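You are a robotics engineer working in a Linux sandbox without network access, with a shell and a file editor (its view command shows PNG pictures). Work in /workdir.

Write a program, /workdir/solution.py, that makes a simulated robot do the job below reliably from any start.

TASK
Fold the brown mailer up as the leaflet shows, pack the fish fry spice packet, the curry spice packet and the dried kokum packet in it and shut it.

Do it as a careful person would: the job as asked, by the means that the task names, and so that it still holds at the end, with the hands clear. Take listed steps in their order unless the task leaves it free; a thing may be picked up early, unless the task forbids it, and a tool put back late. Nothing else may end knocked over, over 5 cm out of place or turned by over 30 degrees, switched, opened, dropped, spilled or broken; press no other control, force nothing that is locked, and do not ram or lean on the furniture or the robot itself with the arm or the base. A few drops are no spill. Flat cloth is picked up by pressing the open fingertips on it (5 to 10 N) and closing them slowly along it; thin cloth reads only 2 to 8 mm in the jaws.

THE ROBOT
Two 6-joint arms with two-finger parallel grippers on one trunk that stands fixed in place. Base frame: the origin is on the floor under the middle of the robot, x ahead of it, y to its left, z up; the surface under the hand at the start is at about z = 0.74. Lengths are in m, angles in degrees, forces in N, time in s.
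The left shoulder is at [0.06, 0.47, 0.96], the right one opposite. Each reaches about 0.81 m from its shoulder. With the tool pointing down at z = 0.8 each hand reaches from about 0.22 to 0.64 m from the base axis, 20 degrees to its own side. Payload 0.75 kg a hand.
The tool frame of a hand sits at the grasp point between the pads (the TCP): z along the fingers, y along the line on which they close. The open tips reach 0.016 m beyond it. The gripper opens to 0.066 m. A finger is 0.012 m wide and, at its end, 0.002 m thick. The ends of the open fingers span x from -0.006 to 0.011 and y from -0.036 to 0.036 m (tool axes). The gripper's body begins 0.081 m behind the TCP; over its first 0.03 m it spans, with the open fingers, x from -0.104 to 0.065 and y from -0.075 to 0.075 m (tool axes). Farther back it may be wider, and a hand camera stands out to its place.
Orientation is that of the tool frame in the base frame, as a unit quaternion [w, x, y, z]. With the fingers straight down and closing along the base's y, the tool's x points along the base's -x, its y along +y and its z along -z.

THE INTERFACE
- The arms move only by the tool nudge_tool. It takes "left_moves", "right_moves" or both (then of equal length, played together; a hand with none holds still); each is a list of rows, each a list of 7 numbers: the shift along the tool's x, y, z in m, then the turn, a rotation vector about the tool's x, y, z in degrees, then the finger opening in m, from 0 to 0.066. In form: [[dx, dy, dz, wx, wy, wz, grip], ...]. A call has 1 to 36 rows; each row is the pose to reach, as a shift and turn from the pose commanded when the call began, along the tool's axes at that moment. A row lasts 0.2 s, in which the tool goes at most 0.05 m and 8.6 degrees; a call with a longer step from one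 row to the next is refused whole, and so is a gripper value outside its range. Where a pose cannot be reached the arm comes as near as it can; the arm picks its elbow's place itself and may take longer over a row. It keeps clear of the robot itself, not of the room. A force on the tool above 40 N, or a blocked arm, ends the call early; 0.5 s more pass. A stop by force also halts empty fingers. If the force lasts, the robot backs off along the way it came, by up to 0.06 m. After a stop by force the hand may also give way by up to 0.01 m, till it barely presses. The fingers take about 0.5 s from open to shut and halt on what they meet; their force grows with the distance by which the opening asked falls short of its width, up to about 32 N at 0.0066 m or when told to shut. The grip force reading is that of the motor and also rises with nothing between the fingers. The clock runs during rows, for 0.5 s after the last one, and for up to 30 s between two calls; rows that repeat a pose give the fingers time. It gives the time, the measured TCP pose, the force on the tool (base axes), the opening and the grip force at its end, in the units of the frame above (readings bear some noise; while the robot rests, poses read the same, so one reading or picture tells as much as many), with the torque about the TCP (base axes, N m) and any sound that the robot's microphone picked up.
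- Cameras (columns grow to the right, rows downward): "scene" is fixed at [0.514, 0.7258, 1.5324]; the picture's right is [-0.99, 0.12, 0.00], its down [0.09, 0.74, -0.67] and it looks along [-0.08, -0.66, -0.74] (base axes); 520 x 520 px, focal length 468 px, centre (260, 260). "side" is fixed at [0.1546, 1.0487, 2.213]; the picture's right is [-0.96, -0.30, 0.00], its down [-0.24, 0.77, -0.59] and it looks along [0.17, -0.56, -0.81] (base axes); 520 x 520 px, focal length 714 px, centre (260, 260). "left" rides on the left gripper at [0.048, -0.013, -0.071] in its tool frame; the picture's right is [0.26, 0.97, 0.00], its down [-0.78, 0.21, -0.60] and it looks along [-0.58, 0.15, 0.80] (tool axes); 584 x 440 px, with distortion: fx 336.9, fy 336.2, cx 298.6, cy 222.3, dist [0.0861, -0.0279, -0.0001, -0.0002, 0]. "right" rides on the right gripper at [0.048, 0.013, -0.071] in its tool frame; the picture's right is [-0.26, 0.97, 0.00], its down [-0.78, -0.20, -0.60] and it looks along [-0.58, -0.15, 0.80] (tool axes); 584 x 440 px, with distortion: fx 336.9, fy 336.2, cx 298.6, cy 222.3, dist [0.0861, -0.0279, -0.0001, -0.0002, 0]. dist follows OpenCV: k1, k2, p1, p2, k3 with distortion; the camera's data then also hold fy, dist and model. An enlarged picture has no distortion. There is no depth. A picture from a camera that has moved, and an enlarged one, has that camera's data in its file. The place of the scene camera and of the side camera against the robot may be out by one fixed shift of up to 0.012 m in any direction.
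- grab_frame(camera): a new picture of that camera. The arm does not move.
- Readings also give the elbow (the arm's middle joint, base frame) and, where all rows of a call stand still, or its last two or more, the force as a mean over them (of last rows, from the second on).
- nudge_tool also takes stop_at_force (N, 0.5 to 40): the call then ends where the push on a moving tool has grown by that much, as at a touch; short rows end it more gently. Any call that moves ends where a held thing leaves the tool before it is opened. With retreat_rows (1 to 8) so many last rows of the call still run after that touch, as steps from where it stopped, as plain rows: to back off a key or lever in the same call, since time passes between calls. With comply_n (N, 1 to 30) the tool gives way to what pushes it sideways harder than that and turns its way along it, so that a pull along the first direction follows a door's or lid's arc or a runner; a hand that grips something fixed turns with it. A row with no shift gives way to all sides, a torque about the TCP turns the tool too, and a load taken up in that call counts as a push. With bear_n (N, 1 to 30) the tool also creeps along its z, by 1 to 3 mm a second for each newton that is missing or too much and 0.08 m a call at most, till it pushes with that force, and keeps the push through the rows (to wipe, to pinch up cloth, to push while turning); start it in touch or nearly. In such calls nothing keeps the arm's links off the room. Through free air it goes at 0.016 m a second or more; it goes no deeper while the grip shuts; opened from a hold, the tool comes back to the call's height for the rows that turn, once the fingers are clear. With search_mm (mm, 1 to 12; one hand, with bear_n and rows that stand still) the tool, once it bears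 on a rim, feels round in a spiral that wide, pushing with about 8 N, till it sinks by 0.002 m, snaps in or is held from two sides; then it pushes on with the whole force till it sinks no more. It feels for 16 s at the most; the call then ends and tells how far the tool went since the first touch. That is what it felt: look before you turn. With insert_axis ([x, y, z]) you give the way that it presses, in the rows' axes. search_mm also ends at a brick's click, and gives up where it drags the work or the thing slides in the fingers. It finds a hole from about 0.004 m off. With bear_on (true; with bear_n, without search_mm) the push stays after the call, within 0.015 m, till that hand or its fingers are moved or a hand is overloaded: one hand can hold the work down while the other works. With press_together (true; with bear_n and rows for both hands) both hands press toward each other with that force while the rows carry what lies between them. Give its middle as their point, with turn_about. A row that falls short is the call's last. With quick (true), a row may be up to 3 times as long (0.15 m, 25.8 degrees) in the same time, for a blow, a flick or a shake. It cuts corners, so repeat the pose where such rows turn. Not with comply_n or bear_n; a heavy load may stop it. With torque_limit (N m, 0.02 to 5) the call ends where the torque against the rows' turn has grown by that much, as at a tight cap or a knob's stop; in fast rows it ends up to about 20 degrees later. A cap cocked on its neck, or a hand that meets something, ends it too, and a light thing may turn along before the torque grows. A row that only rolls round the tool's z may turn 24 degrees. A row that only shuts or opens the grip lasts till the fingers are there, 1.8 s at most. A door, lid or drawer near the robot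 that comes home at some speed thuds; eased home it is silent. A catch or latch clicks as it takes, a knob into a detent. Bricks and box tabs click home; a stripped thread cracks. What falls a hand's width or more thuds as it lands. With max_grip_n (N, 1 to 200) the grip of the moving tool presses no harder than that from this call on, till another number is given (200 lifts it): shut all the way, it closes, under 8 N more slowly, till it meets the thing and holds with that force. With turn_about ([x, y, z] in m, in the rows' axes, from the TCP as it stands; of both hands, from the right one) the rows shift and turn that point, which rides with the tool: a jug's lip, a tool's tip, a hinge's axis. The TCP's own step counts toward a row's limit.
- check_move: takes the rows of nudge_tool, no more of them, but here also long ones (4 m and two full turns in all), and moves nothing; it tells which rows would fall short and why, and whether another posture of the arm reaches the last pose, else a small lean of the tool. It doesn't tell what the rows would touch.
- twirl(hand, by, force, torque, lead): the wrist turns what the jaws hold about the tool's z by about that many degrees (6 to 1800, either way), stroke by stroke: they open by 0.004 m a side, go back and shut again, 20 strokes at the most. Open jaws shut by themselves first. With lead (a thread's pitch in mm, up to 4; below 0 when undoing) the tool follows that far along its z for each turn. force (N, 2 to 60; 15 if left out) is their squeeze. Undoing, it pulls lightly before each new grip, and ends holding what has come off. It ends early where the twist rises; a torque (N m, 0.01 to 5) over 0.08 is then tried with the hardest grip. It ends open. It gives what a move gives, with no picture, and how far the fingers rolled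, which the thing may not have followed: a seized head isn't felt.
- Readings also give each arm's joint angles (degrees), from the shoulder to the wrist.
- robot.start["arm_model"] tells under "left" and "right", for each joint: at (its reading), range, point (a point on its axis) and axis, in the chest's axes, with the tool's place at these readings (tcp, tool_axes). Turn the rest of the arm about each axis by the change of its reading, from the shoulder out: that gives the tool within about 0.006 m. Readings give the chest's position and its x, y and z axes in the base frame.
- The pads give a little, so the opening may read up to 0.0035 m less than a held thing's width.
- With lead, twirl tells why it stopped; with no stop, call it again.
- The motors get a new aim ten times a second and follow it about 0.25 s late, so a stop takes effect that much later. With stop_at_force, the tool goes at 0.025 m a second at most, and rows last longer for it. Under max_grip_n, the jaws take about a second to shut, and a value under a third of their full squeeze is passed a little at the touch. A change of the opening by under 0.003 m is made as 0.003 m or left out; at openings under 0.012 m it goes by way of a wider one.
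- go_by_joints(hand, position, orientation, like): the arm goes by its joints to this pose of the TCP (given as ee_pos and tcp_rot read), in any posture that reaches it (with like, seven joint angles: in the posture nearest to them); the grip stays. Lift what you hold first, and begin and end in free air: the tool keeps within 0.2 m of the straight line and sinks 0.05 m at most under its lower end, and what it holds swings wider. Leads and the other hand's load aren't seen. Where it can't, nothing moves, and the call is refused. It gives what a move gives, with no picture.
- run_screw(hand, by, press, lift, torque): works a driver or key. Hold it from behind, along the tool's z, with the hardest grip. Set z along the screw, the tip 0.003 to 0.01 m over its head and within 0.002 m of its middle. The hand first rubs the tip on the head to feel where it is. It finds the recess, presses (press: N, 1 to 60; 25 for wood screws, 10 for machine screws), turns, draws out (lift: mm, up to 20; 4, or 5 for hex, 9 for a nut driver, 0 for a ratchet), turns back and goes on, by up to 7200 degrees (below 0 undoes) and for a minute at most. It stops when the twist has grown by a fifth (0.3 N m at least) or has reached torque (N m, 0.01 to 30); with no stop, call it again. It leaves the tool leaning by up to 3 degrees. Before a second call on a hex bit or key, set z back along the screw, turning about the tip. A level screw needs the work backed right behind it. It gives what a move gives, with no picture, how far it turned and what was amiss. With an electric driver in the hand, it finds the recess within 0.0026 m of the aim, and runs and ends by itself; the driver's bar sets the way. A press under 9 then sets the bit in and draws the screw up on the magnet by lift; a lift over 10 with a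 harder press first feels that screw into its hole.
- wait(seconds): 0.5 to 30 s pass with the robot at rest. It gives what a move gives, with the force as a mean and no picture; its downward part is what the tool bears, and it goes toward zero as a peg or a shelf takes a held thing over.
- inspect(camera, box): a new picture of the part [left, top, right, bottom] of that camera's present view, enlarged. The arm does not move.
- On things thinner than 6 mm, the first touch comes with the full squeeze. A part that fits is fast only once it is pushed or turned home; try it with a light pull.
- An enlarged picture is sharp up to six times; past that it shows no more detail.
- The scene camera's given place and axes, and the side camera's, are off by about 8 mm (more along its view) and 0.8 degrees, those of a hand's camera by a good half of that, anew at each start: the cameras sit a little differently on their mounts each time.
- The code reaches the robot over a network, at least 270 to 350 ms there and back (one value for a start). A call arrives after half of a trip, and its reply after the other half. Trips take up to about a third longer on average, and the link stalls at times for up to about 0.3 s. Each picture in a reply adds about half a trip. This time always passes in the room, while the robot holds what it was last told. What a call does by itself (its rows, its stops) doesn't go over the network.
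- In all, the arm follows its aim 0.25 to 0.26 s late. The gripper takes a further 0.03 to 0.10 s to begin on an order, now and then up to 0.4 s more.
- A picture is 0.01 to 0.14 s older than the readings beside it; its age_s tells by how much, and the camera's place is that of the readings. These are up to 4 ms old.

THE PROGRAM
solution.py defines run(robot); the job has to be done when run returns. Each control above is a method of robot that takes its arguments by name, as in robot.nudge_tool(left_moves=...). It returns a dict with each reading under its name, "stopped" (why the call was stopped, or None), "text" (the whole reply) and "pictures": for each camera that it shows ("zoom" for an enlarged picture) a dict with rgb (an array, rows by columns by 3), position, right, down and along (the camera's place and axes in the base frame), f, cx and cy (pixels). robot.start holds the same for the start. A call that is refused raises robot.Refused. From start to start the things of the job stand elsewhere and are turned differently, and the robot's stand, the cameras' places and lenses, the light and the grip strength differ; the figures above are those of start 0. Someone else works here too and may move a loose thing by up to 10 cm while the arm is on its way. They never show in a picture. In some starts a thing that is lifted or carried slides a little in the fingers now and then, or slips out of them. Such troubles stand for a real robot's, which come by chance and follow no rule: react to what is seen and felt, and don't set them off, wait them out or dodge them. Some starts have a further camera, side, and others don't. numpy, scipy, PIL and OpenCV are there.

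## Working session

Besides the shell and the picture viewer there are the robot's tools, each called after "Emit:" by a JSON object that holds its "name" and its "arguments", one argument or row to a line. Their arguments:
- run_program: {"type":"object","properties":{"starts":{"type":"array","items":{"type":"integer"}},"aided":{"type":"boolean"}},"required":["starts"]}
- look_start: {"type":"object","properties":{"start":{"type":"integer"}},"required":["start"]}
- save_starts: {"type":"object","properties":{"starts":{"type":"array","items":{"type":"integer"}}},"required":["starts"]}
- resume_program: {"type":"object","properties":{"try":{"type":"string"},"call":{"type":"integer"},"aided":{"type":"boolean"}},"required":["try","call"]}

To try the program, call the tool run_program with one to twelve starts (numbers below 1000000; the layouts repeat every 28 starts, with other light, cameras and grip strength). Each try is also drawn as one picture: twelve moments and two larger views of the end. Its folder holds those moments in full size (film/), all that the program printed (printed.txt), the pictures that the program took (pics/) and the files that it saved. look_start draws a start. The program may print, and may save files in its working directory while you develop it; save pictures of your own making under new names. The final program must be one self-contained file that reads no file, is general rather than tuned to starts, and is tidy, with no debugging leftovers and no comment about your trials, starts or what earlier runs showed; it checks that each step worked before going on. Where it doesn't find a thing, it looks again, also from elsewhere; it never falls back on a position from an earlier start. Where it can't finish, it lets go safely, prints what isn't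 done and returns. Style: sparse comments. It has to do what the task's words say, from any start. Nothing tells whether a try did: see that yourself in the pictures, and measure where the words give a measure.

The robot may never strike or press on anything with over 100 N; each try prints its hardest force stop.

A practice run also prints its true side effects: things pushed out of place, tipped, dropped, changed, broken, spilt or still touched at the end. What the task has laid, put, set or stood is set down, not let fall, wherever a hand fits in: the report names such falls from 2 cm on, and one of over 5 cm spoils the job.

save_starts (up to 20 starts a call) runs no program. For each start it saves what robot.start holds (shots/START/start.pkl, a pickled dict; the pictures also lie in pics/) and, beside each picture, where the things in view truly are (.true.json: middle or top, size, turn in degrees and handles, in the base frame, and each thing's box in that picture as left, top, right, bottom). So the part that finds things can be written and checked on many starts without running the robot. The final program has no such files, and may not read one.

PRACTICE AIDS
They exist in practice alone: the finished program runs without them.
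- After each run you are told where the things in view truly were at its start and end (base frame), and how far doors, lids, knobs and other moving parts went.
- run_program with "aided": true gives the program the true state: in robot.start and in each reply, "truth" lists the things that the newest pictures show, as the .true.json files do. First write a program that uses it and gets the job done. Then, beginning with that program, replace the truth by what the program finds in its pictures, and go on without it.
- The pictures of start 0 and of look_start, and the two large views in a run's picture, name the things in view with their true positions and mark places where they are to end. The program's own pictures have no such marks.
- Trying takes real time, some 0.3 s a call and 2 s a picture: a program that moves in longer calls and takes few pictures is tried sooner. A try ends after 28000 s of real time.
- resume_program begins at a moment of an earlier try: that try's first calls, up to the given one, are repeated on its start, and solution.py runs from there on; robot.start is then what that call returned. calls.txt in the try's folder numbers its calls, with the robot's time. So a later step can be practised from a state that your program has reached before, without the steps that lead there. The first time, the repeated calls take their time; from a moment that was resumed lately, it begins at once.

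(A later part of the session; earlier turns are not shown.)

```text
truly, parts that move: brown mailer right outer wall turns from 90 (shut) to 0 (open) degrees: -0 at the start, -0.3 to 90.3 on the way, 89.6 at the end; brown mailer right front ear turns from 90 (shut) to 0 (open) degrees: -0 at the start, -22.6 to 172 on the way, 89.5 at the end; brown mailer right wall top turns from 90 (shut) to 0 (open) degrees: 0 at the start, -0.2 to 99.1 on the way, 93.4 at the end; brown mailer right back ear turns from 90 (shut) to 0 (open) degrees: 0 at the start, -44.5 to 172 on the way, 89.5 at the end; brown mailer front wall turns from 90 (shut) to 0 (open) degrees: -0 at the start, -0 to 133.7 on the way, 89.3 at the end; brown mailer right inner wall turns from 90 (shut) to 0 (open) degrees: 0 at the start, 0 to 111.2 on the way, 86.1 at the end; brown mailer back wall turns from 90 (shut) to 0 (open) degrees: -0 at the start, -0 to 151.2 on the way, 91 at the end; brown mailer right lid wing turns from 90 (shut) to 0 (open) degrees: 0 at the start, -0.7 to 172 on the way, 92.8 at the end

start 176: the program ran to its end; ended at 751 s after 379 calls; force stops 0; side effects: none; picture: runs/102_start176/film.png
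truly, at the start (base frame, m): brown mailer middle [0.392, 0.277, 0.741], turned -99.0 degrees; fish fry spice packet middle [0.44, -0.265, 0.752], turned 13.0 degrees; brown mailer inside top [0.396, 0.276, 0.743], turned -99.0 degrees; curry spice packet middle [0.424, -0.172, 0.752], turned 6.0 degrees; dried kokum packet middle [0.407, -0.078, 0.752], turned 12.0 degrees; brown mailer back wall middle [0.479, 0.263, 0.741], turned to -0.0 degrees (shut 90.0, open 0.0); brown mailer front wall middle [0.305, 0.29, 0.741], turned to -0.0 degrees (shut 90.0, open 0.0); brown mailer left outer wall middle [0.413, 0.415, 0.741], turned to -0.0 degrees (shut 90.0, open 0.0); brown mailer right outer wall middle [0.37, 0.138, 0.741], turned to -0.0 degrees (shut 90.0, open 0.0); brown mailer left back ear middle [0.496, 0.385, 0.741], turned to 0.0 degrees (shut 90.0, open 0.0); brown mailer left front ear middle [0.325, 0.411, 0.741], turned to -0.0 degrees (shut 90.0, open 0.0); brown mailer right back ear middle [0.459, 0.142, 0.741], turned to 0.0 degrees (shut 90.0, open 0.0); brown mailer right front ear middle [0.288, 0.168, 0.741], turned to -0.0 degrees (shut 90.0, open 0.0); brown mailer right inner wall middle [0.359, 0.06, 0.741], turned to 0.0 degrees (shut 90.0, open 0.0); brown mailer lid middle [0.564, 0.25, 0.741], turned to -0.0 degrees (shut 90.0, open 0.0); narrow parcel tray middle [0.424, -0.172, 0.745], turned 10.0 degrees
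truly, at the end (base frame, m): brown mailer middle [0.313, 0.11, 0.741], turned -87.0 degrees; fish fry spice packet middle [0.311, 0.114, 0.751], turned 94.0 degrees; brown mailer inside top [0.317, 0.111, 0.743], turned -87.0 degrees; curry spice packet middle [0.312, 0.108, 0.767], turned 94.0 degrees; dried kokum packet middle [0.31, 0.116, 0.783], turned 92.0 degrees; brown mailer left wall top middle [0.307, 0.21, 0.814], turned to 91.4 degrees (shut 90.0, open 0.0); brown mailer left outer wall middle [0.307, 0.214, 0.778], turned to 89.6 degrees (shut 90.0, open 0.0); brown mailer left lid wing middle [0.31, 0.201, 0.786], turned to 92.8 degrees (shut 90.0, open 0.0); brown mailer left inner wall middle [0.307, 0.207, 0.779], turned to 88.1 degrees (shut 90.0, open 0.0); brown mailer left front ear middle [0.278, 0.209, 0.777], turned to 89.5 degrees (shut 90.0, open 0.0); brown mailer left back ear middle [0.335, 0.212, 0.776], turned to 89.5 degrees (shut 90.0, open 0.0); narrow parcel tray middle [0.423, -0.176, 0.745], turned 11.0 degrees; brown mailer right wall top middle [0.319, 0.01, 0.814], turned to 93.3 degrees (shut 90.0, open 0.0); brown mailer right outer wall middle [0.319, 0.007, 0.778], turned to 89.6 degrees (shut 90.0, open 0.0); brown mailer right front ear middle [0.289, 0.009, 0.777], turned to 89.5 degrees (shut 90.0, open 0.0); brown mailer right lid wing middle [0.32, 0.02, 0.786], turned to 92.8 degrees (shut 90.0, open 0.0)
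truly, parts that move: brown mailer back wall turns from 90 (shut) to 0 (open) degrees: -0 at the start, -0 to 150.9 on the way, 91 at the end; brown mailer front wall turns from 90 (shut) to 0 (open) degrees: -0 at the start, -0 to 129.1 on the way, 89.3 at the end; brown mailer left outer wall turns from 90 (shut) to 0 (open) degrees: -0 at the start, -0 to 90.4 on the way, 89.6 at the end; brown mailer right outer wall turns from 90 (shut) to 0 (open) degrees: -0 at the start, -0.4 to 90.3 on the way, 89.6 at the end; brown mailer left back ear turns from 90 (shut) to 0 (open) degrees: 0 at the start, -37.9 to 172 on the way, 89.5 at the end; brown mailer left front ear turns from 90 (shut) to 0 (open) degrees: -0 at the start, -0.1 to 172 on the way, 89.5 at the end; brown mailer right back ear turns from 90 (shut) to 0 (open) degrees: 0 at the start, -43.3 to 172 on the way, 89.5 at the end; brown mailer right front ear turns from 90 (shut) to 0 (open) degrees: -0 at the start, -1.4 to 172 on the way, 89.5 at the end

start 177: the program ran to its end; ended at 726 s after 359 calls; force stops 0; side effects: none; picture: runs/102_start177/film.png
truly, at the start (base frame, m): brown mailer middle [0.328, 0.069, 0.741], turned -105.0 degrees; fish fry spice packet middle [0.421, -0.37, 0.752], turned -52.0 degrees; brown mailer inside top [0.332, 0.068, 0.743], turned -105.0 degrees; curry spice packet middle [0.499, -0.316, 0.752], turned -59.0 degrees; dried kokum packet middle [0.577, -0.261, 0.752], turned -53.0 degrees; brown mailer back wall middle [0.413, 0.046, 0.741], turned to -0.0 degrees (shut 90.0, open 0.0); brown mailer front wall middle [0.244, 0.092, 0.741], turned to -0.0 degrees (shut 90.0, open 0.0); brown mailer right back ear middle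 [0.379, -0.072, 0.741], turned to 0.0 degrees (shut 90.0, open 0.0); brown mailer right outer wall middle [0.291, -0.066, 0.741], turned to -0.0 degrees (shut 90.0, open 0.0); brown mailer left back ear middle [0.444, 0.165, 0.741], turned to 0.0 degrees (shut 90.0, open 0.0); brown mailer left outer wall middle [0.365, 0.204, 0.741], turned to -0.0 degrees (shut 90.0, open 0.0); brown mailer lid middle [0.496, 0.023, 0.741], turned to -0.0 degrees (shut 90.0, open 0.0); brown mailer right front ear middle [0.212, -0.026, 0.741], turned to -0.0 degrees (shut 90.0, open 0.0); brown mailer left front ear middle [0.277, 0.21, 0.741], turned to -0.0 degrees (shut 90.0, open 0.0); brown mailer right wall top middle [0.281, -0.104, 0.741], turned to 0.0 degrees (shut 90.0, open 0.0); brown mailer left wall top middle [0.376, 0.243, 0.741], turned to 0.0 degrees (shut 90.0, open 0.0)
truly, at the end (base frame, m): brown mailer middle [0.33, 0.112, 0.741], turned -87.0 degrees; fish fry spice packet middle [0.329, 0.127, 0.751], turned -87.0 degrees; brown mailer inside top [0.334, 0.112, 0.743], turned -87.0 degrees; curry spice packet middle [0.33, 0.111, 0.767], turned -88.0 degrees; dried kokum packet middle [0.329, 0.113, 0.783], turned -87.0 degrees; brown mailer left wall top middle [0.325, 0.212, 0.814], turned to 92.5 degrees (shut 90.0, open 0.0); brown mailer left outer wall middle [0.325, 0.215, 0.778], turned to 89.6 degrees (shut 90.0, open 0.0); brown mailer left lid wing middle [0.328, 0.202, 0.786], turned to 93.6 degrees (shut 90.0, open 0.0); brown mailer left front ear middle [0.296, 0.21, 0.777], turned to 89.5 degrees (shut 90.0, open 0.0); brown mailer left inner wall middle [0.325, 0.208, 0.779], turned to 87.0 degrees (shut 90.0, open 0.0); brown mailer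 left back ear middle [0.353, 0.213, 0.776], turned to 89.5 degrees (shut 90.0, open 0.0); brown mailer right wall top middle [0.334, 0.011, 0.814], turned to 93.3 degrees (shut 90.0, open 0.0); brown mailer right outer wall middle [0.334, 0.008, 0.778], turned to 89.6 degrees (shut 90.0, open 0.0); brown mailer right front ear middle [0.305, 0.01, 0.777], turned to 89.5 degrees (shut 90.0, open 0.0); brown mailer right inner wall middle [0.334, 0.015, 0.779], turned to 86.1 degrees (shut 90.0, open 0.0); brown mailer right lid wing middle [0.336, 0.021, 0.786], turned to 93.2 degrees (shut 90.0, open 0.0)
truly, parts that move: brown mailer back wall turns from 90 (shut) to 0 (open) degrees: -0 at the start, -0 to 151.2 on the way, 91 at the end; brown mailer front wall turns from 90 (shut) to 0 (open) degrees: -0 at the start, -0 to 136.6 on the way, 89.3 at the end; brown mailer right back ear turns from 90 (shut) to 0 (open) degrees: 0 at the start, -44.3 to 172 on the way, 89.5 at the end; brown mailer right outer wall turns from 90 (shut) to 0 (open) degrees: -0 at the start, -0.2 to 90.4 on the way, 89.6 at the end; brown mailer left back ear turns from 90 (shut) to 0 (open) degrees: 0 at the start, -37.4 to 172 on the way, 89.5 at the end; brown mailer left outer wall turns from 90 (shut) to 0 (open) degrees: -0 at the start, -0 to 90.4 on the way, 89.6 at the end; brown mailer lid turns from 90 (shut) to 0 (open) degrees: -0 at the start, -62.1 to 91.5 on the way, 91.4 at the end; brown mailer right front ear turns from 90 (shut) to 0 (open) degrees: -0 at the start, -9.7 to 172 on the way, 89.5 at the end

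start 178: the program ran to its end; ended at 731 s after 358 calls; force stops 0; side effects: none; picture: runs/102_start178/film.png
truly, at the start (base frame, m): brown mailer middle [0.337, 0.225, 0.741], turned -73.0 degrees; fish fry spice packet middle [0.3, -0.165, 0.752], turned -81.0 degrees; brown mailer inside top [0.341, 0.226, 0.743], turned -73.0 degrees; curry spice packet middle [0.395, -0.155, 0.752], turned -88.0 degrees; dried kokum packet middle [0.489, -0.146, 0.752], turned -82.0 degrees; brown mailer back wall middle [0.422, 0.25, 0.741], turned to -0.0 degrees (shut 90.0, open 0.0); brown mailer front wall middle [0.253, 0.199, 0.741], turned to -0.0 degrees (shut 90.0, open 0.0); brown mailer right back ear middle [0.456, 0.132, 0.741], turned to 0.0 degrees (shut 90.0, open 0.0); brown mailer right outer wall middle [0.378, 0.091, 0.741], turned to -0.0 degrees (shut 90.0, open 0.0); brown mailer right front ear middle [0.29, 0.082, 0.741], turned to -0.0 degrees (shut 90.0, open 0.0); brown mailer lid middle [0.504, 0.276, 0.741], turned to -0.0 degrees (shut 90.0, open 0.0); brown mailer right wall top middle [0.39, 0.053, 0.741], turned to 0.0 degrees (shut 90.0, open 0.0); brown mailer left back ear middle [0.384, 0.367, 0.741], turned to 0.0 degrees (shut 90.0, open 0.0); brown mailer left outer wall middle [0.296, 0.358, 0.741], turned to -0.0 degrees (shut 90.0, open 0.0); brown mailer right lid wing middle [0.538, 0.162, 0.741], turned to 0.0 degrees (shut 90.0, open 0.0); brown mailer left front ear middle [0.219, 0.317, 0.741], turned to -0.0 degrees (shut 90.0, open 0.0)
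truly, at the end (base frame, m): brown mailer middle [0.325, 0.109, 0.741], turned -88.0 degrees; fish fry spice packet middle [0.323, 0.122, 0.751], turned -87.0 degrees; brown mailer inside top [0.329, 0.109, 0.743], turned -88.0 degrees; curry spice packet middle [0.325, 0.111, 0.767], turned -88.0 degrees; dried kokum packet middle [0.323, 0.111, 0.783], turned -89.0 degrees; brown mailer left wall top middle [0.321, 0.21, 0.814], turned to 92.4 degrees (shut 90.0, open 0.0); brown mailer left outer wall middle [0.321, 0.213, 0.778], turned to 89.6 degrees (shut 90.0, open 0.0); narrow parcel tray middle [0.395, -0.155, 0.745], turned -84.0 degrees; brown mailer left lid wing middle [0.324, 0.2, 0.786], turned to 93.0 degrees (shut 90.0, open 0.0); brown mailer left front ear middle [0.292, 0.208, 0.777], turned to 89.5 degrees (shut 90.0, open 0.0); brown mailer left inner wall middle [0.321, 0.206, 0.779], turned to 87.1 degrees (shut 90.0, open 0.0); brown mailer left back ear middle [0.349, 0.21, 0.776], turned to 89.5 degrees (shut 90.0, open 0.0); brown mailer right wall top middle [0.328, 0.009, 0.814], turned to 93.3 degrees (shut 90.0, open 0.0); brown mailer right outer wall middle [0.328, 0.006, 0.778], turned to 89.6 degrees (shut 90.0, open 0.0); brown mailer right front ear middle [0.299, 0.008, 0.777], turned to 89.5 degrees (shut 90.0, open 0.0); brown mailer right inner wall middle [0.328, 0.013, 0.779], turned to 86.1 degrees (shut 90.0, open 0.0)
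truly, parts that move: brown mailer back wall turns from 90 (shut) to 0 (open) degrees: -0 at the start, -0 to 151 on the way, 91 at the end; brown mailer front wall turns from 90 (shut) to 0 (open) degrees: -0 at the start, -0 to 127.7 on the way, 89.3 at the end; brown mailer right back ear turns from 90 (shut) to 0 (open) degrees: 0 at the start, -43.6 to 172 on the way, 89.5 at the end; brown mailer right outer wall turns from 90 (shut) to 0 (open) degrees: -0 at the start, -0.3 to 90.3 on the way, 89.6 at the end; brown mailer right front ear turns from 90 (shut) to 0 (open) degrees: -0 at the start, -1.3 to 172 on the way, 89.5 at the end; brown mailer lid turns from 90 (shut) to 0 (open) degrees: -0 at the start, -60.8 to 91.5 on the way, 91.4 at the end; brown mailer right wall top turns from 90 (shut) to 0 (open) degrees: 0 at the start, -0.2 to 99 on the way, 93.3 at the end; brown mailer left back ear turns from 90 (shut) to 0 (open) degrees: 0 at the start, -38.2 to 172 on the way, 89.5 at the end

start 179: the program ran to its end; ended at 691 s after 349 calls; force stops 0; side effects: none; picture: runs/102_start179/film.png
truly, at the start (base frame, m): brown mailer middle [0.342, 0.041, 0.741], turned -94.0 degrees; fish fry spice packet middle [0.364, -0.317, 0.752], turned -81.0 degrees; brown mailer inside top [0.346, 0.041, 0.743], turned -94.0 degrees; curry spice packet middle [0.459, -0.307, 0.752], turned -88.0 degrees; dried kokum packet middle [0.553, -0.296, 0.752], turned -82.0 degrees; brown mailer back wall middle [0.43, 0.034, 0.741], turned to -0.0 degrees (shut 90.0, open 0.0); brown mailer front wall middle [0.254, 0.048, 0.741], turned to -0.0 degrees (shut 90.0, open 0.0); brown mailer right outer wall middle [0.331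, -0.099, 0.741], turned to -0.0 degrees (shut 90.0, open 0.0); narrow parcel tray middle [0.459, -0.307, 0.745], turned -84.0 degrees; brown mailer right back ear middle [0.419, -0.088, 0.741], turned to 0.0 degrees (shut 90.0, open 0.0); brown mailer right inner wall middle [0.325, -0.177, 0.741], turned to 0.0 degrees (shut 90.0, open 0.0); brown mailer right front ear middle [0.246, -0.075, 0.741], turned to -0.0 degrees (shut 90.0, open 0.0); brown mailer right wall top middle [0.328, -0.138, 0.741], turned to 0.0 degrees (shut 90.0, open 0.0); brown mailer left outer wall middle [0.353, 0.18, 0.741], turned to -0.0 degrees (shut 90.0, open 0.0); brown mailer left back ear middle [0.438, 0.157, 0.741], turned to 0.0 degrees (shut 90.0, open 0.0); brown mailer lid middle [0.516, 0.027, 0.741], turned to -0.0 degrees (shut 90.0, open 0.0)
truly, at the end (base frame, m): brown mailer middle [0.316, 0.113, 0.741], turned -86.0 degrees; fish fry spice packet middle [0.315, 0.118, 0.751], turned -86.0 degrees; brown mailer inside top [0.32, 0.113, 0.743], turned -86.0 degrees; curry spice packet middle [0.315, 0.117, 0.767], turned -86.0 degrees; dried kokum packet middle [0.314, 0.114, 0.783], turned -87.0 degrees; brown mailer left wall top middle [0.309, 0.213, 0.814], turned to 91.0 degrees (shut 90.0, open 0.0); brown mailer left outer wall middle [0.309, 0.216, 0.778], turned to 89.6 degrees (shut 90.0, open 0.0); brown mailer left lid wing middle [0.312, 0.204, 0.786], turned to 92.7 degrees (shut 90.0, open 0.0); brown mailer left inner wall middle [0.309, 0.209, 0.779], turned to 88.5 degrees (shut 90.0, open 0.0); brown mailer left front ear middle [0.28, 0.211, 0.777], turned to 89.5 degrees (shut 90.0, open 0.0); brown mailer left back ear middle [0.337, 0.215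, 0.776], turned to 89.5 degrees (shut 90.0, open 0.0); brown mailer right wall top middle [0.322, 0.013, 0.814], turned to 93.2 degrees (shut 90.0, open 0.0); narrow parcel tray middle [0.459, -0.307, 0.745], turned -84.0 degrees; brown mailer right outer wall middle [0.322, 0.01, 0.778], turned to 89.6 degrees (shut 90.0, open 0.0); brown mailer right front ear middle [0.293, 0.011, 0.777], turned to 89.5 degrees (shut 90.0, open 0.0); brown mailer lid middle [0.316, 0.113, 0.812], turned to 91.4 degrees (shut 90.0, open 0.0)
truly, parts that move: brown mailer back wall turns from 90 (shut) to 0 (open) degrees: -0 at the start, -0 to 151.2 on the way, 91 at the end; brown mailer front wall turns from 90 (shut) to 0 (open) degrees: -0 at the start, -0 to 138.4 on the way, 89.3 at the end; brown mailer right outer wall turns from 90 (shut) to 0 (open) degrees: -0 at the start, -0.2 to 90.3 on the way, 89.6 at the end; brown mailer right back ear turns from 90 (shut) to 0 (open) degrees: 0 at the start, -44.3 to 172 on the way, 89.5 at the end; brown mailer right inner wall turns from 90 (shut) to 0 (open) degrees: 0 at the start, 0 to 110.2 on the way, 86.1 at the end; brown mailer right front ear turns from 90 (shut) to 0 (open) degrees: -0 at the start, -7.2 to 172 on the way, 89.5 at the end; brown mailer right wall top turns from 90 (shut) to 0 (open) degrees: 0 at the start, -0.1 to 99.1 on the way, 93.2 at the end; brown mailer left outer wall turns from 90 (shut) to 0 (open) degrees: -0 at the start, -0 to 90.4 on the way, 89.6 at the end

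start 180: the program ran to its end; ended at 702 s after 360 calls; force stops 0; side effects: none; picture: runs/102_start180/film.png
truly, at the start (base frame, m): brown mailer middle [0.257, 0.034, 0.741], turned -101.0 degrees; fish fry spice packet middle [0.495, -0.31, 0.752], turned 81.0 degrees; brown mailer inside top [0.261, 0.033, 0.743], turned -101.0 degrees; curry spice packet middle [0.402, -0.29, 0.752], turned 74.0 degrees; dried kokum packet middle [0.309, -0.271, 0.752], turned 80.0 degrees; brown mailer back wall middle [0.344, 0.016, 0.741], turned to -0.0 degrees (shut 90.0, open 0.0); brown mailer lid middle [0.428, -0.001, 0.741], turned to -0.0 degrees (shut 90.0, open 0.0); brown mailer right back ear middle [0.318, -0.104, 0.741], turned to 0.0 degrees (shut 90.0, open 0.0); brown mailer left back ear middle [0.366, 0.137, 0.741], turned to 0.0 degrees (shut 90.0, open 0.0); brown mailer right lid wing middle [0.404, -0.117, 0.741], turned to 0.0 degrees (shut 90.0, open 0.0); brown mailer left lid wing middle [0.451, 0.116, 0.741], turned to 0.0 degrees (shut 90.0, open 0.0); narrow parcel tray middle [0.402, -0.29, 0.745], turned 78.0 degrees; brown mailer right outer wall middle [0.23, -0.104, 0.741], turned to -0.0 degrees (shut 90.0, open 0.0); brown mailer tuck flap middle [0.509, -0.017, 0.741], turned to -0.0 degrees (shut 90.0, open 0.0); brown mailer left outer wall middle [0.285, 0.171, 0.741], turned to -0.0 degrees (shut 90.0, open 0.0); brown mailer front wall middle [0.171, 0.051, 0.741], turned to -0.0 degrees (shut 90.0, open 0.0)
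truly, at the end (base frame, m): brown mailer middle [0.317, 0.109, 0.741], turned -87.0 degrees; fish fry spice packet middle [0.316, 0.115, 0.751], turned 94.0 degrees; brown mailer inside top [0.321, 0.109, 0.743], turned -87.0 degrees; curry spice packet middle [0.317, 0.112, 0.767], turned 93.0 degrees; dried kokum packet middle [0.316, 0.114, 0.783], turned 92.0 degrees; brown mailer left wall top middle [0.312, 0.209, 0.814], turned to 92.1 degrees (shut 90.0, open 0.0); brown mailer left outer wall middle [0.312, 0.212, 0.778], turned to 89.6 degrees (shut 90.0, open 0.0); brown mailer left lid wing middle [0.315, 0.199, 0.786], turned to 93.2 degrees (shut 90.0, open 0.0); brown mailer left front ear middle [0.283, 0.208, 0.777], turned to 89.5 degrees (shut 90.0, open 0.0); brown mailer left inner wall middle [0.312, 0.205, 0.779], turned to 87.3 degrees (shut 90.0, open 0.0); brown mailer left back ear middle [0.34, 0.21, 0.776], turned to 89.5 degrees (shut 90.0, open 0.0); narrow parcel tray middle [0.402, -0.29, 0.745], turned 78.0 degrees; brown mailer right wall top middle [0.321, 0.009, 0.814], turned to 93.9 degrees (shut 90.0, open 0.0); brown mailer right outer wall middle [0.321, 0.006, 0.778], turned to 89.6 degrees (shut 90.0, open 0.0); brown mailer right inner wall middle [0.321, 0.013, 0.778], turned to 85.5 degrees (shut 90.0, open 0.0); brown mailer right lid wing middle [0.323, 0.018, 0.786], turned to 92.9 degrees (shut 90.0, open 0.0)
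truly, parts that move: brown mailer back wall turns from 90 (shut) to 0 (open) degrees: -0 at the start, -0 to 151.4 on the way, 91 at the end; brown mailer lid turns from 90 (shut) to 0 (open) degrees: -0 at the start, -61.6 to 91.5 on the way, 91.4 at the end; brown mailer right back ear turns from 90 (shut) to 0 (open) degrees: 0 at the start, -45.3 to 172 on the way, 89.5 at the end; brown mailer left back ear turns from 90 (shut) to 0 (open) degrees: 0 at the start, -37.8 to 172 on the way, 89.5 at the end; brown mailer right lid wing turns from 90 (shut) to 0 (open) degrees: 0 at the start, -0.8 to 172 on the way, 92.9 at the end; brown mailer left lid wing turns from 90 (shut) to 0 (open) degrees: 0 at the start, -20.5 to 172 on the way, 93.2 at the end; brown mailer right outer wall turns from 90 (shut) to 0 (open) degrees: -0 at the start, -0.3 to 90.3 on the way, 89.6 at the end; brown mailer tuck flap turns from 90 (shut) to 0 (open) degrees: -0 at the start, -2.9 to 131.3 on the way, 88.3 at the end

start 181: the program ran to its end; ended at 721 s after 371 calls; force stops 0; side effects: none; picture: runs/102_start181/film.png
truly, at the start (base frame, m): brown mailer middle [0.31, 0.157, 0.741], turned -105.0 degrees; fish fry spice packet middle [0.359, -0.209, 0.752], turned -75.0 degrees; brown mailer inside top [0.314, 0.156, 0.743], turned -105.0 degrees; curry spice packet middle [0.452, -0.19, 0.752], turned -82.0 degrees; dried kokum packet middle [0.545, -0.17, 0.752], turned -76.0 degrees; narrow parcel tray middle [0.452, -0.19, 0.745], turned -78.0 degrees; brown mailer back wall middle [0.395, 0.133, 0.741], turned to -0.0 degrees (shut 90.0, open 0.0); brown mailer right back ear middle [0.36, 0.015, 0.741], turned to 0.0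 degrees (shut 90.0, open 0.0); brown mailer right outer wall middle [0.272, 0.022, 0.741], turned to -0.0 degrees (shut 90.0, open 0.0); brown mailer right inner wall middle [0.251, -0.054, 0.741], turned to 0.0 degrees (shut 90.0, open 0.0); brown mailer front wall middle [0.225, 0.18, 0.741], turned to -0.0 degrees (shut 90.0, open 0.0); brown mailer lid middle [0.478, 0.11, 0.741], turned to -0.0 degrees (shut 90.0, open 0.0); brown mailer right wall top middle [0.262, -0.017, 0.741], turned to 0.0 degrees (shut 90.0, open 0.0); brown mailer right front ear middle [0.194, 0.061, 0.741], turned to -0.0 degrees (shut 90.0, open 0.0); brown mailer right lid wing middle [0.445, -0.004, 0.741], turned to 0.0 degrees (shut 90.0, open 0.0); brown mailer left back ear middle [0.426, 0.252, 0.741], turned to 0.0 degrees (shut 90.0, open 0.0)
truly, at the end (base frame, m): brown mailer middle [0.324, 0.112, 0.741], turned -86.0 degrees; fish fry spice packet middle [0.322, 0.114, 0.751], turned -86.0 degrees; brown mailer inside top [0.328, 0.112, 0.743], turned -86.0 degrees; curry spice packet middle [0.324, 0.112, 0.767], turned -86.0 degrees; dried kokum packet middle [0.324, 0.114, 0.783], turned -86.0 degrees; brown mailer left wall top middle [0.317, 0.212, 0.814], turned to 92.0 degrees (shut 90.0, open 0.0); brown mailer left outer wall middle [0.317, 0.215, 0.778], turned to 89.6 degrees (shut 90.0, open 0.0); brown mailer left lid wing middle [0.32, 0.202, 0.786], turned to 93.1 degrees (shut 90.0, open 0.0); brown mailer left inner wall middle [0.318, 0.208, 0.779], turned to 87.4 degrees (shut 90.0, open 0.0); brown mailer left front ear middle [0.288, 0.21, 0.777], turned to 89.5 degrees (shut 90.0, open 0.0); brown mailer left back ear middle [0.345, 0.214,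 0.776], turned to 89.5 degrees (shut 90.0, open 0.0); narrow parcel tray middle [0.452, -0.19, 0.745], turned -78.0 degrees; brown mailer right wall top middle [0.331, 0.012, 0.814], turned to 93.4 degrees (shut 90.0, open 0.0); brown mailer right outer wall middle [0.331, 0.009, 0.778], turned to 89.6 degrees (shut 90.0, open 0.0); brown mailer right inner wall middle [0.331, 0.016, 0.778], turned to 86.1 degrees (shut 90.0, open 0.0); brown mailer right lid wing middle [0.333, 0.022, 0.786], turned to 92.6 degrees (shut 90.0, open 0.0)
truly, parts that move: brown mailer back wall turns from 90 (shut) to 0 (open) degrees: -0 at the start, -0 to 150.8 on the way, 91 at the end; brown mailer right back ear turns from 90 (shut) to 0 (open) degrees: 0 at the start, -43 to 172 on the way, 89.5 at the end; brown mailer right outer wall turns from 90 (shut) to 0 (open) degrees: -0 at the start, -0.3 to 90.3 on the way, 89.6 at the end; brown mailer right inner wall turns from 90 (shut) to 0 (open) degrees: 0 at the start, 0 to 110.6 on the way, 86.1 at the end; brown mailer front wall turns from 90 (shut) to 0 (open) degrees: -0 at the start, -0 to 139.2 on the way, 89.3 at the end; brown mailer lid turns from 90 (shut) to 0 (open) degrees: -0 at the start, -61.5 to 91.5 on the way, 91.4 at the end; brown mailer right wall top turns from 90 (shut) to 0 (open) degrees: 0 at the start, -0.1 to 99.1 on the way, 93.4 at the end; brown mailer right front ear turns from 90 (shut) to 0 (open) degrees: -0 at the start, -8.4 to 172 on the way, 89.5 at the end

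start 182: the program ran to its end; ended at 935 s after 487 calls; force stops 0; side effects: none; picture: runs/102_start182/film.png
truly, at the start (base frame, m): brown mailer middle [0.347, 0.155, 0.741], turned -67.0 degrees; fish fry spice packet middle [0.564, -0.201, 0.752], turned 86.0 degrees; brown mailer inside top [0.351, 0.156, 0.743], turned -67.0 degrees; curry spice packet middle [0.47, -0.189, 0.752], turned 79.0 degrees; dried kokum packet middle [0.375, -0.178, 0.752], turned 85.0 degrees; brown mailer right front ear middle [0.315, 0.008, 0.741], turned to -0.0 degrees (shut 90.0, open 0.0); brown mailer front wall middle [0.266, 0.121, 0.741], turned to -0.0 degrees (shut 90.0, open 0.0); brown mailer right outer wall middle [0.401, 0.026, 0.741], turned to -0.0 degrees (shut 90.0, open 0.0); brown mailer right wall top middle [0.417, -0.011, 0.741], turned to 0.0 degrees (shut 90.0, open 0.0); brown mailer right back ear middle [0.474, 0.075, 0.741], turned to 0.0 degrees (shut 90.0, open 0.0); brown mailer back wall middle [0.428, 0.189, 0.741], turned to -0.0 degrees (shut 90.0, open 0.0); brown mailer right inner wall middle [0.432, -0.047, 0.741], turned to 0.0 degrees (shut 90.0, open 0.0); narrow parcel tray middle [0.47, -0.189, 0.745], turned 83.0 degrees; brown mailer left front ear middle [0.22, 0.234, 0.741], turned to -0.0 degrees (shut 90.0, open 0.0); brown mailer left outer wall middle [0.293, 0.284, 0.741], turned to -0.0 degrees (shut 90.0, open 0.0); brown mailer right lid wing middle [0.553, 0.113, 0.741], turned to 0.0 degrees (shut 90.0, open 0.0)
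truly, at the end (base frame, m): brown mailer middle [0.291, 0.135, 0.741], turned -94.0 degrees; fish fry spice packet middle [0.292, 0.134, 0.751], turned 87.0 degrees; brown mailer inside top [0.295, 0.134, 0.743], turned -94.0 degrees; curry spice packet middle [0.294, 0.135, 0.767], turned 87.0 degrees; dried kokum packet middle [0.292, 0.136, 0.783], turned 87.0 degrees; brown mailer left wall top middle [0.298, 0.235, 0.815], turned to 90.3 degrees (shut 90.0, open 0.0); brown mailer left outer wall middle [0.298, 0.238, 0.778], turned to 89.6 degrees (shut 90.0, open 0.0); brown mailer left lid wing middle [0.3, 0.226, 0.786], turned to 90.9 degrees (shut 90.0, open 0.0); brown mailer left front ear middle [0.269, 0.237, 0.777], turned to 89.5 degrees (shut 90.0, open 0.0); brown mailer left inner wall middle [0.298, 0.231, 0.779], turned to 89.2 degrees (shut 90.0, open 0.0); brown mailer left back ear middle [0.326, 0.233, 0.776], turned to 89.5 degrees (shut 90.0, open 0.0); narrow parcel tray middle [0.47, -0.189, 0.745], turned 83.0 degrees; brown mailer lid middle [0.292, 0.135, 0.812], turned to 91.4 degrees (shut 90.0, open 0.0); brown mailer right wall top middle [0.285, 0.035, 0.814], turned to 92.6 degrees (shut 90.0, open 0.0); brown mailer front wall middle [0.24, 0.138, 0.778], turned to 89.3 degrees (shut 90.0, open 0.0); brown mailer tuck flap middle [0.243, 0.138, 0.777], turned to 88.3 degrees (shut 90.0, open 0.0)
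truly, parts that move: brown mailer right front ear turns from 90 (shut) to 0 (open) degrees: -0 at the start, -1.4 to 172 on the way, 89.5 at the end; brown mailer front wall turns from 90 (shut) to 0 (open) degrees: -0 at the start, -0 to 129.2 on the way, 89.3 at the end; brown mailer right outer wall turns from 90 (shut) to 0 (open) degrees: -0 at the start, -0.5 to 90.3 on the way, 89.6 at the end; brown mailer right wall top turns from 90 (shut) to 0 (open) degrees: 0 at the start, -0.1 to 99.3 on the way, 92.6 at the end; brown mailer right back ear turns from 90 (shut) to 0 (open) degrees: 0 at the start, -40 to 172 on the way, 89.5 at the end; brown mailer back wall turns from 90 (shut) to 0 (open) degrees: -0 at the start, -0 to 150.1 on the way, 91 at the end; brown mailer right inner wall turns from 90 (shut) to 0 (open) degrees: 0 at the start, 0 to 109.7 on the way, 86.6 at the end; brown mailer left front ear turns from 90 (shut) to 0 (open) degrees: -0 at the start, -0 to 172 on the way, 89.5 at the end
TROUBLE the left side wall does not latch
TROUBLE the left hand cannot reach [0.26 0.29 0.9 ]

start 183: the program ran to its end; ended at 704 s after 353 calls; force stops 0; side effects: none; picture: runs/102_start183/film.png
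truly, at the start (base frame, m): brown mailer middle [0.278, 0.075, 0.741], turned -78.0 degrees; fish fry spice packet middle [0.325, -0.292, 0.752], turned -112.0 degrees; brown mailer inside top [0.282, 0.076, 0.743], turned -78.0 degrees; curry spice packet middle [0.411, -0.332, 0.752], turned -119.0 degrees; dried kokum packet middle [0.497, -0.372, 0.752], turned -113.0 degrees; narrow parcel tray middle [0.411, -0.332, 0.745], turned -115.0 degrees; brown mailer right back ear middle [0.389, -0.026, 0.741], turned to 0.0 degrees (shut 90.0, open 0.0); brown mailer back wall middle [0.364, 0.094, 0.741], turned to -0.0 degrees (shut 90.0, open 0.0); brown mailer right outer wall middle [0.308, -0.061, 0.741], turned to -0.0 degrees (shut 90.0, open 0.0); brown mailer right lid wing middle [0.473, -0.003, 0.741], turned to 0.0 degrees (shut 90.0, open 0.0); brown mailer lid middle [0.448, 0.113, 0.741], turned to -0.0 degrees (shut 90.0, open 0.0); brown mailer right wall top middle [0.317, -0.1, 0.741], turned to 0.0 degrees (shut 90.0, open 0.0); brown mailer right inner wall middle [0.325, -0.138, 0.741], turned to 0.0 degrees (shut 90.0, open 0.0); brown mailer right front ear middle [0.22, -0.063, 0.741], turned to -0.0 degrees (shut 90.0, open 0.0); brown mailer front wall middle [0.192, 0.056, 0.741], turned to -0.0 degrees (shut 90.0, open 0.0); brown mailer left back ear middle [0.336, 0.214, 0.741], turned to 0.0 degrees (shut 90.0, open 0.0)
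truly, at the end (base frame, m): brown mailer middle [0.326, 0.109, 0.741], turned -87.0 degrees; fish fry spice packet middle [0.323, 0.116, 0.751], turned -86.0 degrees; brown mailer inside top [0.33, 0.109, 0.743], turned -87.0 degrees; curry spice packet middle [0.326, 0.107, 0.767], turned -86.0 degrees; dried kokum packet middle [0.328, 0.105, 0.783], turned -86.0 degrees; brown mailer left wall top middle [0.32, 0.209, 0.814], turned to 91.3 degrees (shut 90.0, open 0.0); brown mailer left outer wall middle [0.32, 0.212, 0.778], turned to 89.6 degrees (shut 90.0, open 0.0); brown mailer left lid wing middle [0.323, 0.199, 0.786], turned to 94.0 degrees (shut 90.0, open 0.0); brown mailer left front ear middle [0.291, 0.207, 0.777], turned to 89.5 degrees (shut 90.0, open 0.0); brown mailer left inner wall middle [0.32, 0.205, 0.779], turned to 88.1 degrees (shut 90.0, open 0.0); brown mailer left back ear middle [0.348, 0.211, 0.776], turned to 89.5 degrees (shut 90.0, open 0.0); brown mailer right wall top middle [0.331, 0.009, 0.814], turned to 93.8 degrees (shut 90.0, open 0.0); narrow parcel tray middle [0.411, -0.332, 0.745], turned -115.0 degrees; brown mailer right outer wall middle [0.332, 0.006, 0.778], turned to 89.6 degrees (shut 90.0, open 0.0); brown mailer right front ear middle [0.302, 0.007, 0.777], turned to 89.5 degrees (shut 90.0, open 0.0); brown mailer right inner wall middle [0.331, 0.013, 0.778], turned to 85.6 degrees (shut 90.0, open 0.0)
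truly, parts that move: brown mailer right back ear turns from 90 (shut) to 0 (open) degrees: 0 at the start, -44.1 to 172 on the way, 89.5 at the end; brown mailer back wall turns from 90 (shut) to 0 (open) degrees: -0 at the start, -0 to 151.1 on the way, 91 at the end; brown mailer right outer wall turns from 90 (shut) to 0 (open) degrees: -0 at the start, -0.1 to 90.3 on the way, 89.6 at the end; brown mailer right lid wing turns from 90 (shut) to 0 (open) degrees: 0 at the start, -1.1 to 172 on the way, 92.9 at the end; brown mailer lid turns from 90 (shut) to 0 (open) degrees: -0 at the start, -61.4 to 91.5 on the way, 91.4 at the end; brown mailer right wall top turns from 90 (shut) to 0 (open) degrees: 0 at the start, -0.1 to 99 on the way, 93.8 at the end; brown mailer right inner wall turns from 90 (shut) to 0 (open) degrees: 0 at the start, 0 to 109.6 on the way, 85.6 at the end; brown mailer right front ear turns from 90 (shut) to 0 (open) degrees: -0 at the start, -8.6 to 172 on the way, 89.5 at the end

start 184: the program ran to its end; ended at 715 s after 364 calls; force stops 0; side effects: none; picture: runs/102_start184/film.png
truly, at the start (base frame, m): brown mailer middle [0.308, 0.189, 0.741], turned -127.0 degrees; fish fry spice packet middle [0.586, -0.201, 0.752], turned 140.0 degrees; brown mailer inside top [0.311, 0.187, 0.743], turned -127.0 degrees; curry spice packet middle [0.521, -0.27, 0.752], turned 133.0 degrees; dried kokum packet middle [0.456, -0.339, 0.752], turned 139.0 degrees; brown mailer back wall middle [0.379, 0.136, 0.741], turned to -0.0 degrees (shut 90.0, open 0.0); brown mailer right back ear middle [0.304, 0.039, 0.741], turned to 0.0 degrees (shut 90.0, open 0.0); brown mailer right outer wall middle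 [0.224, 0.077, 0.741], turned to -0.0 degrees (shut 90.0, open 0.0); brown mailer lid middle [0.448, 0.085, 0.741], turned to -0.0 degrees (shut 90.0, open 0.0); brown mailer right lid wing middle [0.376, -0.01, 0.741], turned to 0.0 degrees (shut 90.0, open 0.0); brown mailer front wall middle [0.238, 0.242, 0.741], turned to -0.0 degrees (shut 90.0, open 0.0); brown mailer left back ear middle [0.451, 0.236, 0.741], turned to 0.0 degrees (shut 90.0, open 0.0); brown mailer right inner wall middle [0.177, 0.014, 0.741], turned to -0.0 degrees (shut 90.0, open 0.0); brown mailer left outer wall middle [0.392, 0.301, 0.741], turned to -0.0 degrees (shut 90.0, open 0.0); brown mailer left lid wing middle [0.518, 0.181, 0.741], turned to 0.0 degrees (shut 90.0, open 0.0); brown mailer tuck flap middle [0.514, 0.035, 0.741], turned to -0.0 degrees (shut 90.0, open 0.0)
truly, at the end (base frame, m): brown mailer middle [0.322, 0.112, 0.741], turned -87.0 degrees; fish fry spice packet middle [0.322, 0.121, 0.751], turned 93.0 degrees; brown mailer inside top [0.326, 0.113, 0.743], turned -87.0 degrees; curry spice packet middle [0.323, 0.113, 0.767], turned 92.0 degrees; dried kokum packet middle [0.323, 0.113, 0.783], turned 92.0 degrees; brown mailer left wall top middle [0.318, 0.212, 0.814], turned to 90.8 degrees (shut 90.0, open 0.0); brown mailer left outer wall middle [0.318, 0.216, 0.778], turned to 89.6 degrees (shut 90.0, open 0.0); brown mailer left lid wing middle [0.321, 0.203, 0.786], turned to 93.5 degrees (shut 90.0, open 0.0); brown mailer left front ear middle [0.289, 0.211, 0.777], turned to 89.5 degrees (shut 90.0, open 0.0); brown mailer left inner wall middle [0.318, 0.209, 0.779], turned to 88.6 degrees (shut 90.0, open 0.0); brown mailer left back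 ear middle [0.346, 0.214, 0.776], turned to 89.5 degrees (shut 90.0, open 0.0); brown mailer right wall top middle [0.327, 0.012, 0.814], turned to 93.0 degrees (shut 90.0, open 0.0); brown mailer right outer wall middle [0.327, 0.009, 0.778], turned to 89.6 degrees (shut 90.0, open 0.0); brown mailer right inner wall middle [0.327, 0.016, 0.779], turned to 86.4 degrees (shut 90.0, open 0.0); brown mailer right lid wing middle [0.329, 0.022, 0.786], turned to 94.2 degrees (shut 90.0, open 0.0); brown mailer right back ear middle [0.355, 0.014, 0.776], turned to 89.5 degrees (shut 90.0, open 0.0)
truly, parts that move: brown mailer back wall turns from 90 (shut) to 0 (open) degrees: -0 at the start, -0 to 151.2 on the way, 91 at the end; brown mailer right back ear turns from 90 (shut) to 0 (open) degrees: 0 at the start, -44.4 to 172 on the way, 89.5 at the end; brown mailer right outer wall turns from 90 (shut) to 0 (open) degrees: -0 at the start, -0.1 to 90.3 on the way, 89.6 at the end; brown mailer lid turns from 90 (shut) to 0 (open) degrees: -0 at the start, -62.3 to 91.5 on the way, 91.4 at the end; brown mailer right lid wing turns from 90 (shut) to 0 (open) degrees: 0 at the start, -1.1 to 172 on the way, 94.2 at the end; brown mailer front wall turns from 90 (shut) to 0 (open) degrees: -0 at the start, -0 to 139.7 on the way, 89.3 at the end; brown mailer left back ear turns from 90 (shut) to 0 (open) degrees: 0 at the start, -37.3 to 172 on the way, 89.5 at the end; brown mailer right inner wall turns from 90 (shut) to 0 (open) degrees: -0 at the start, -0 to 110.6 on the way, 86.4 at the end
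```

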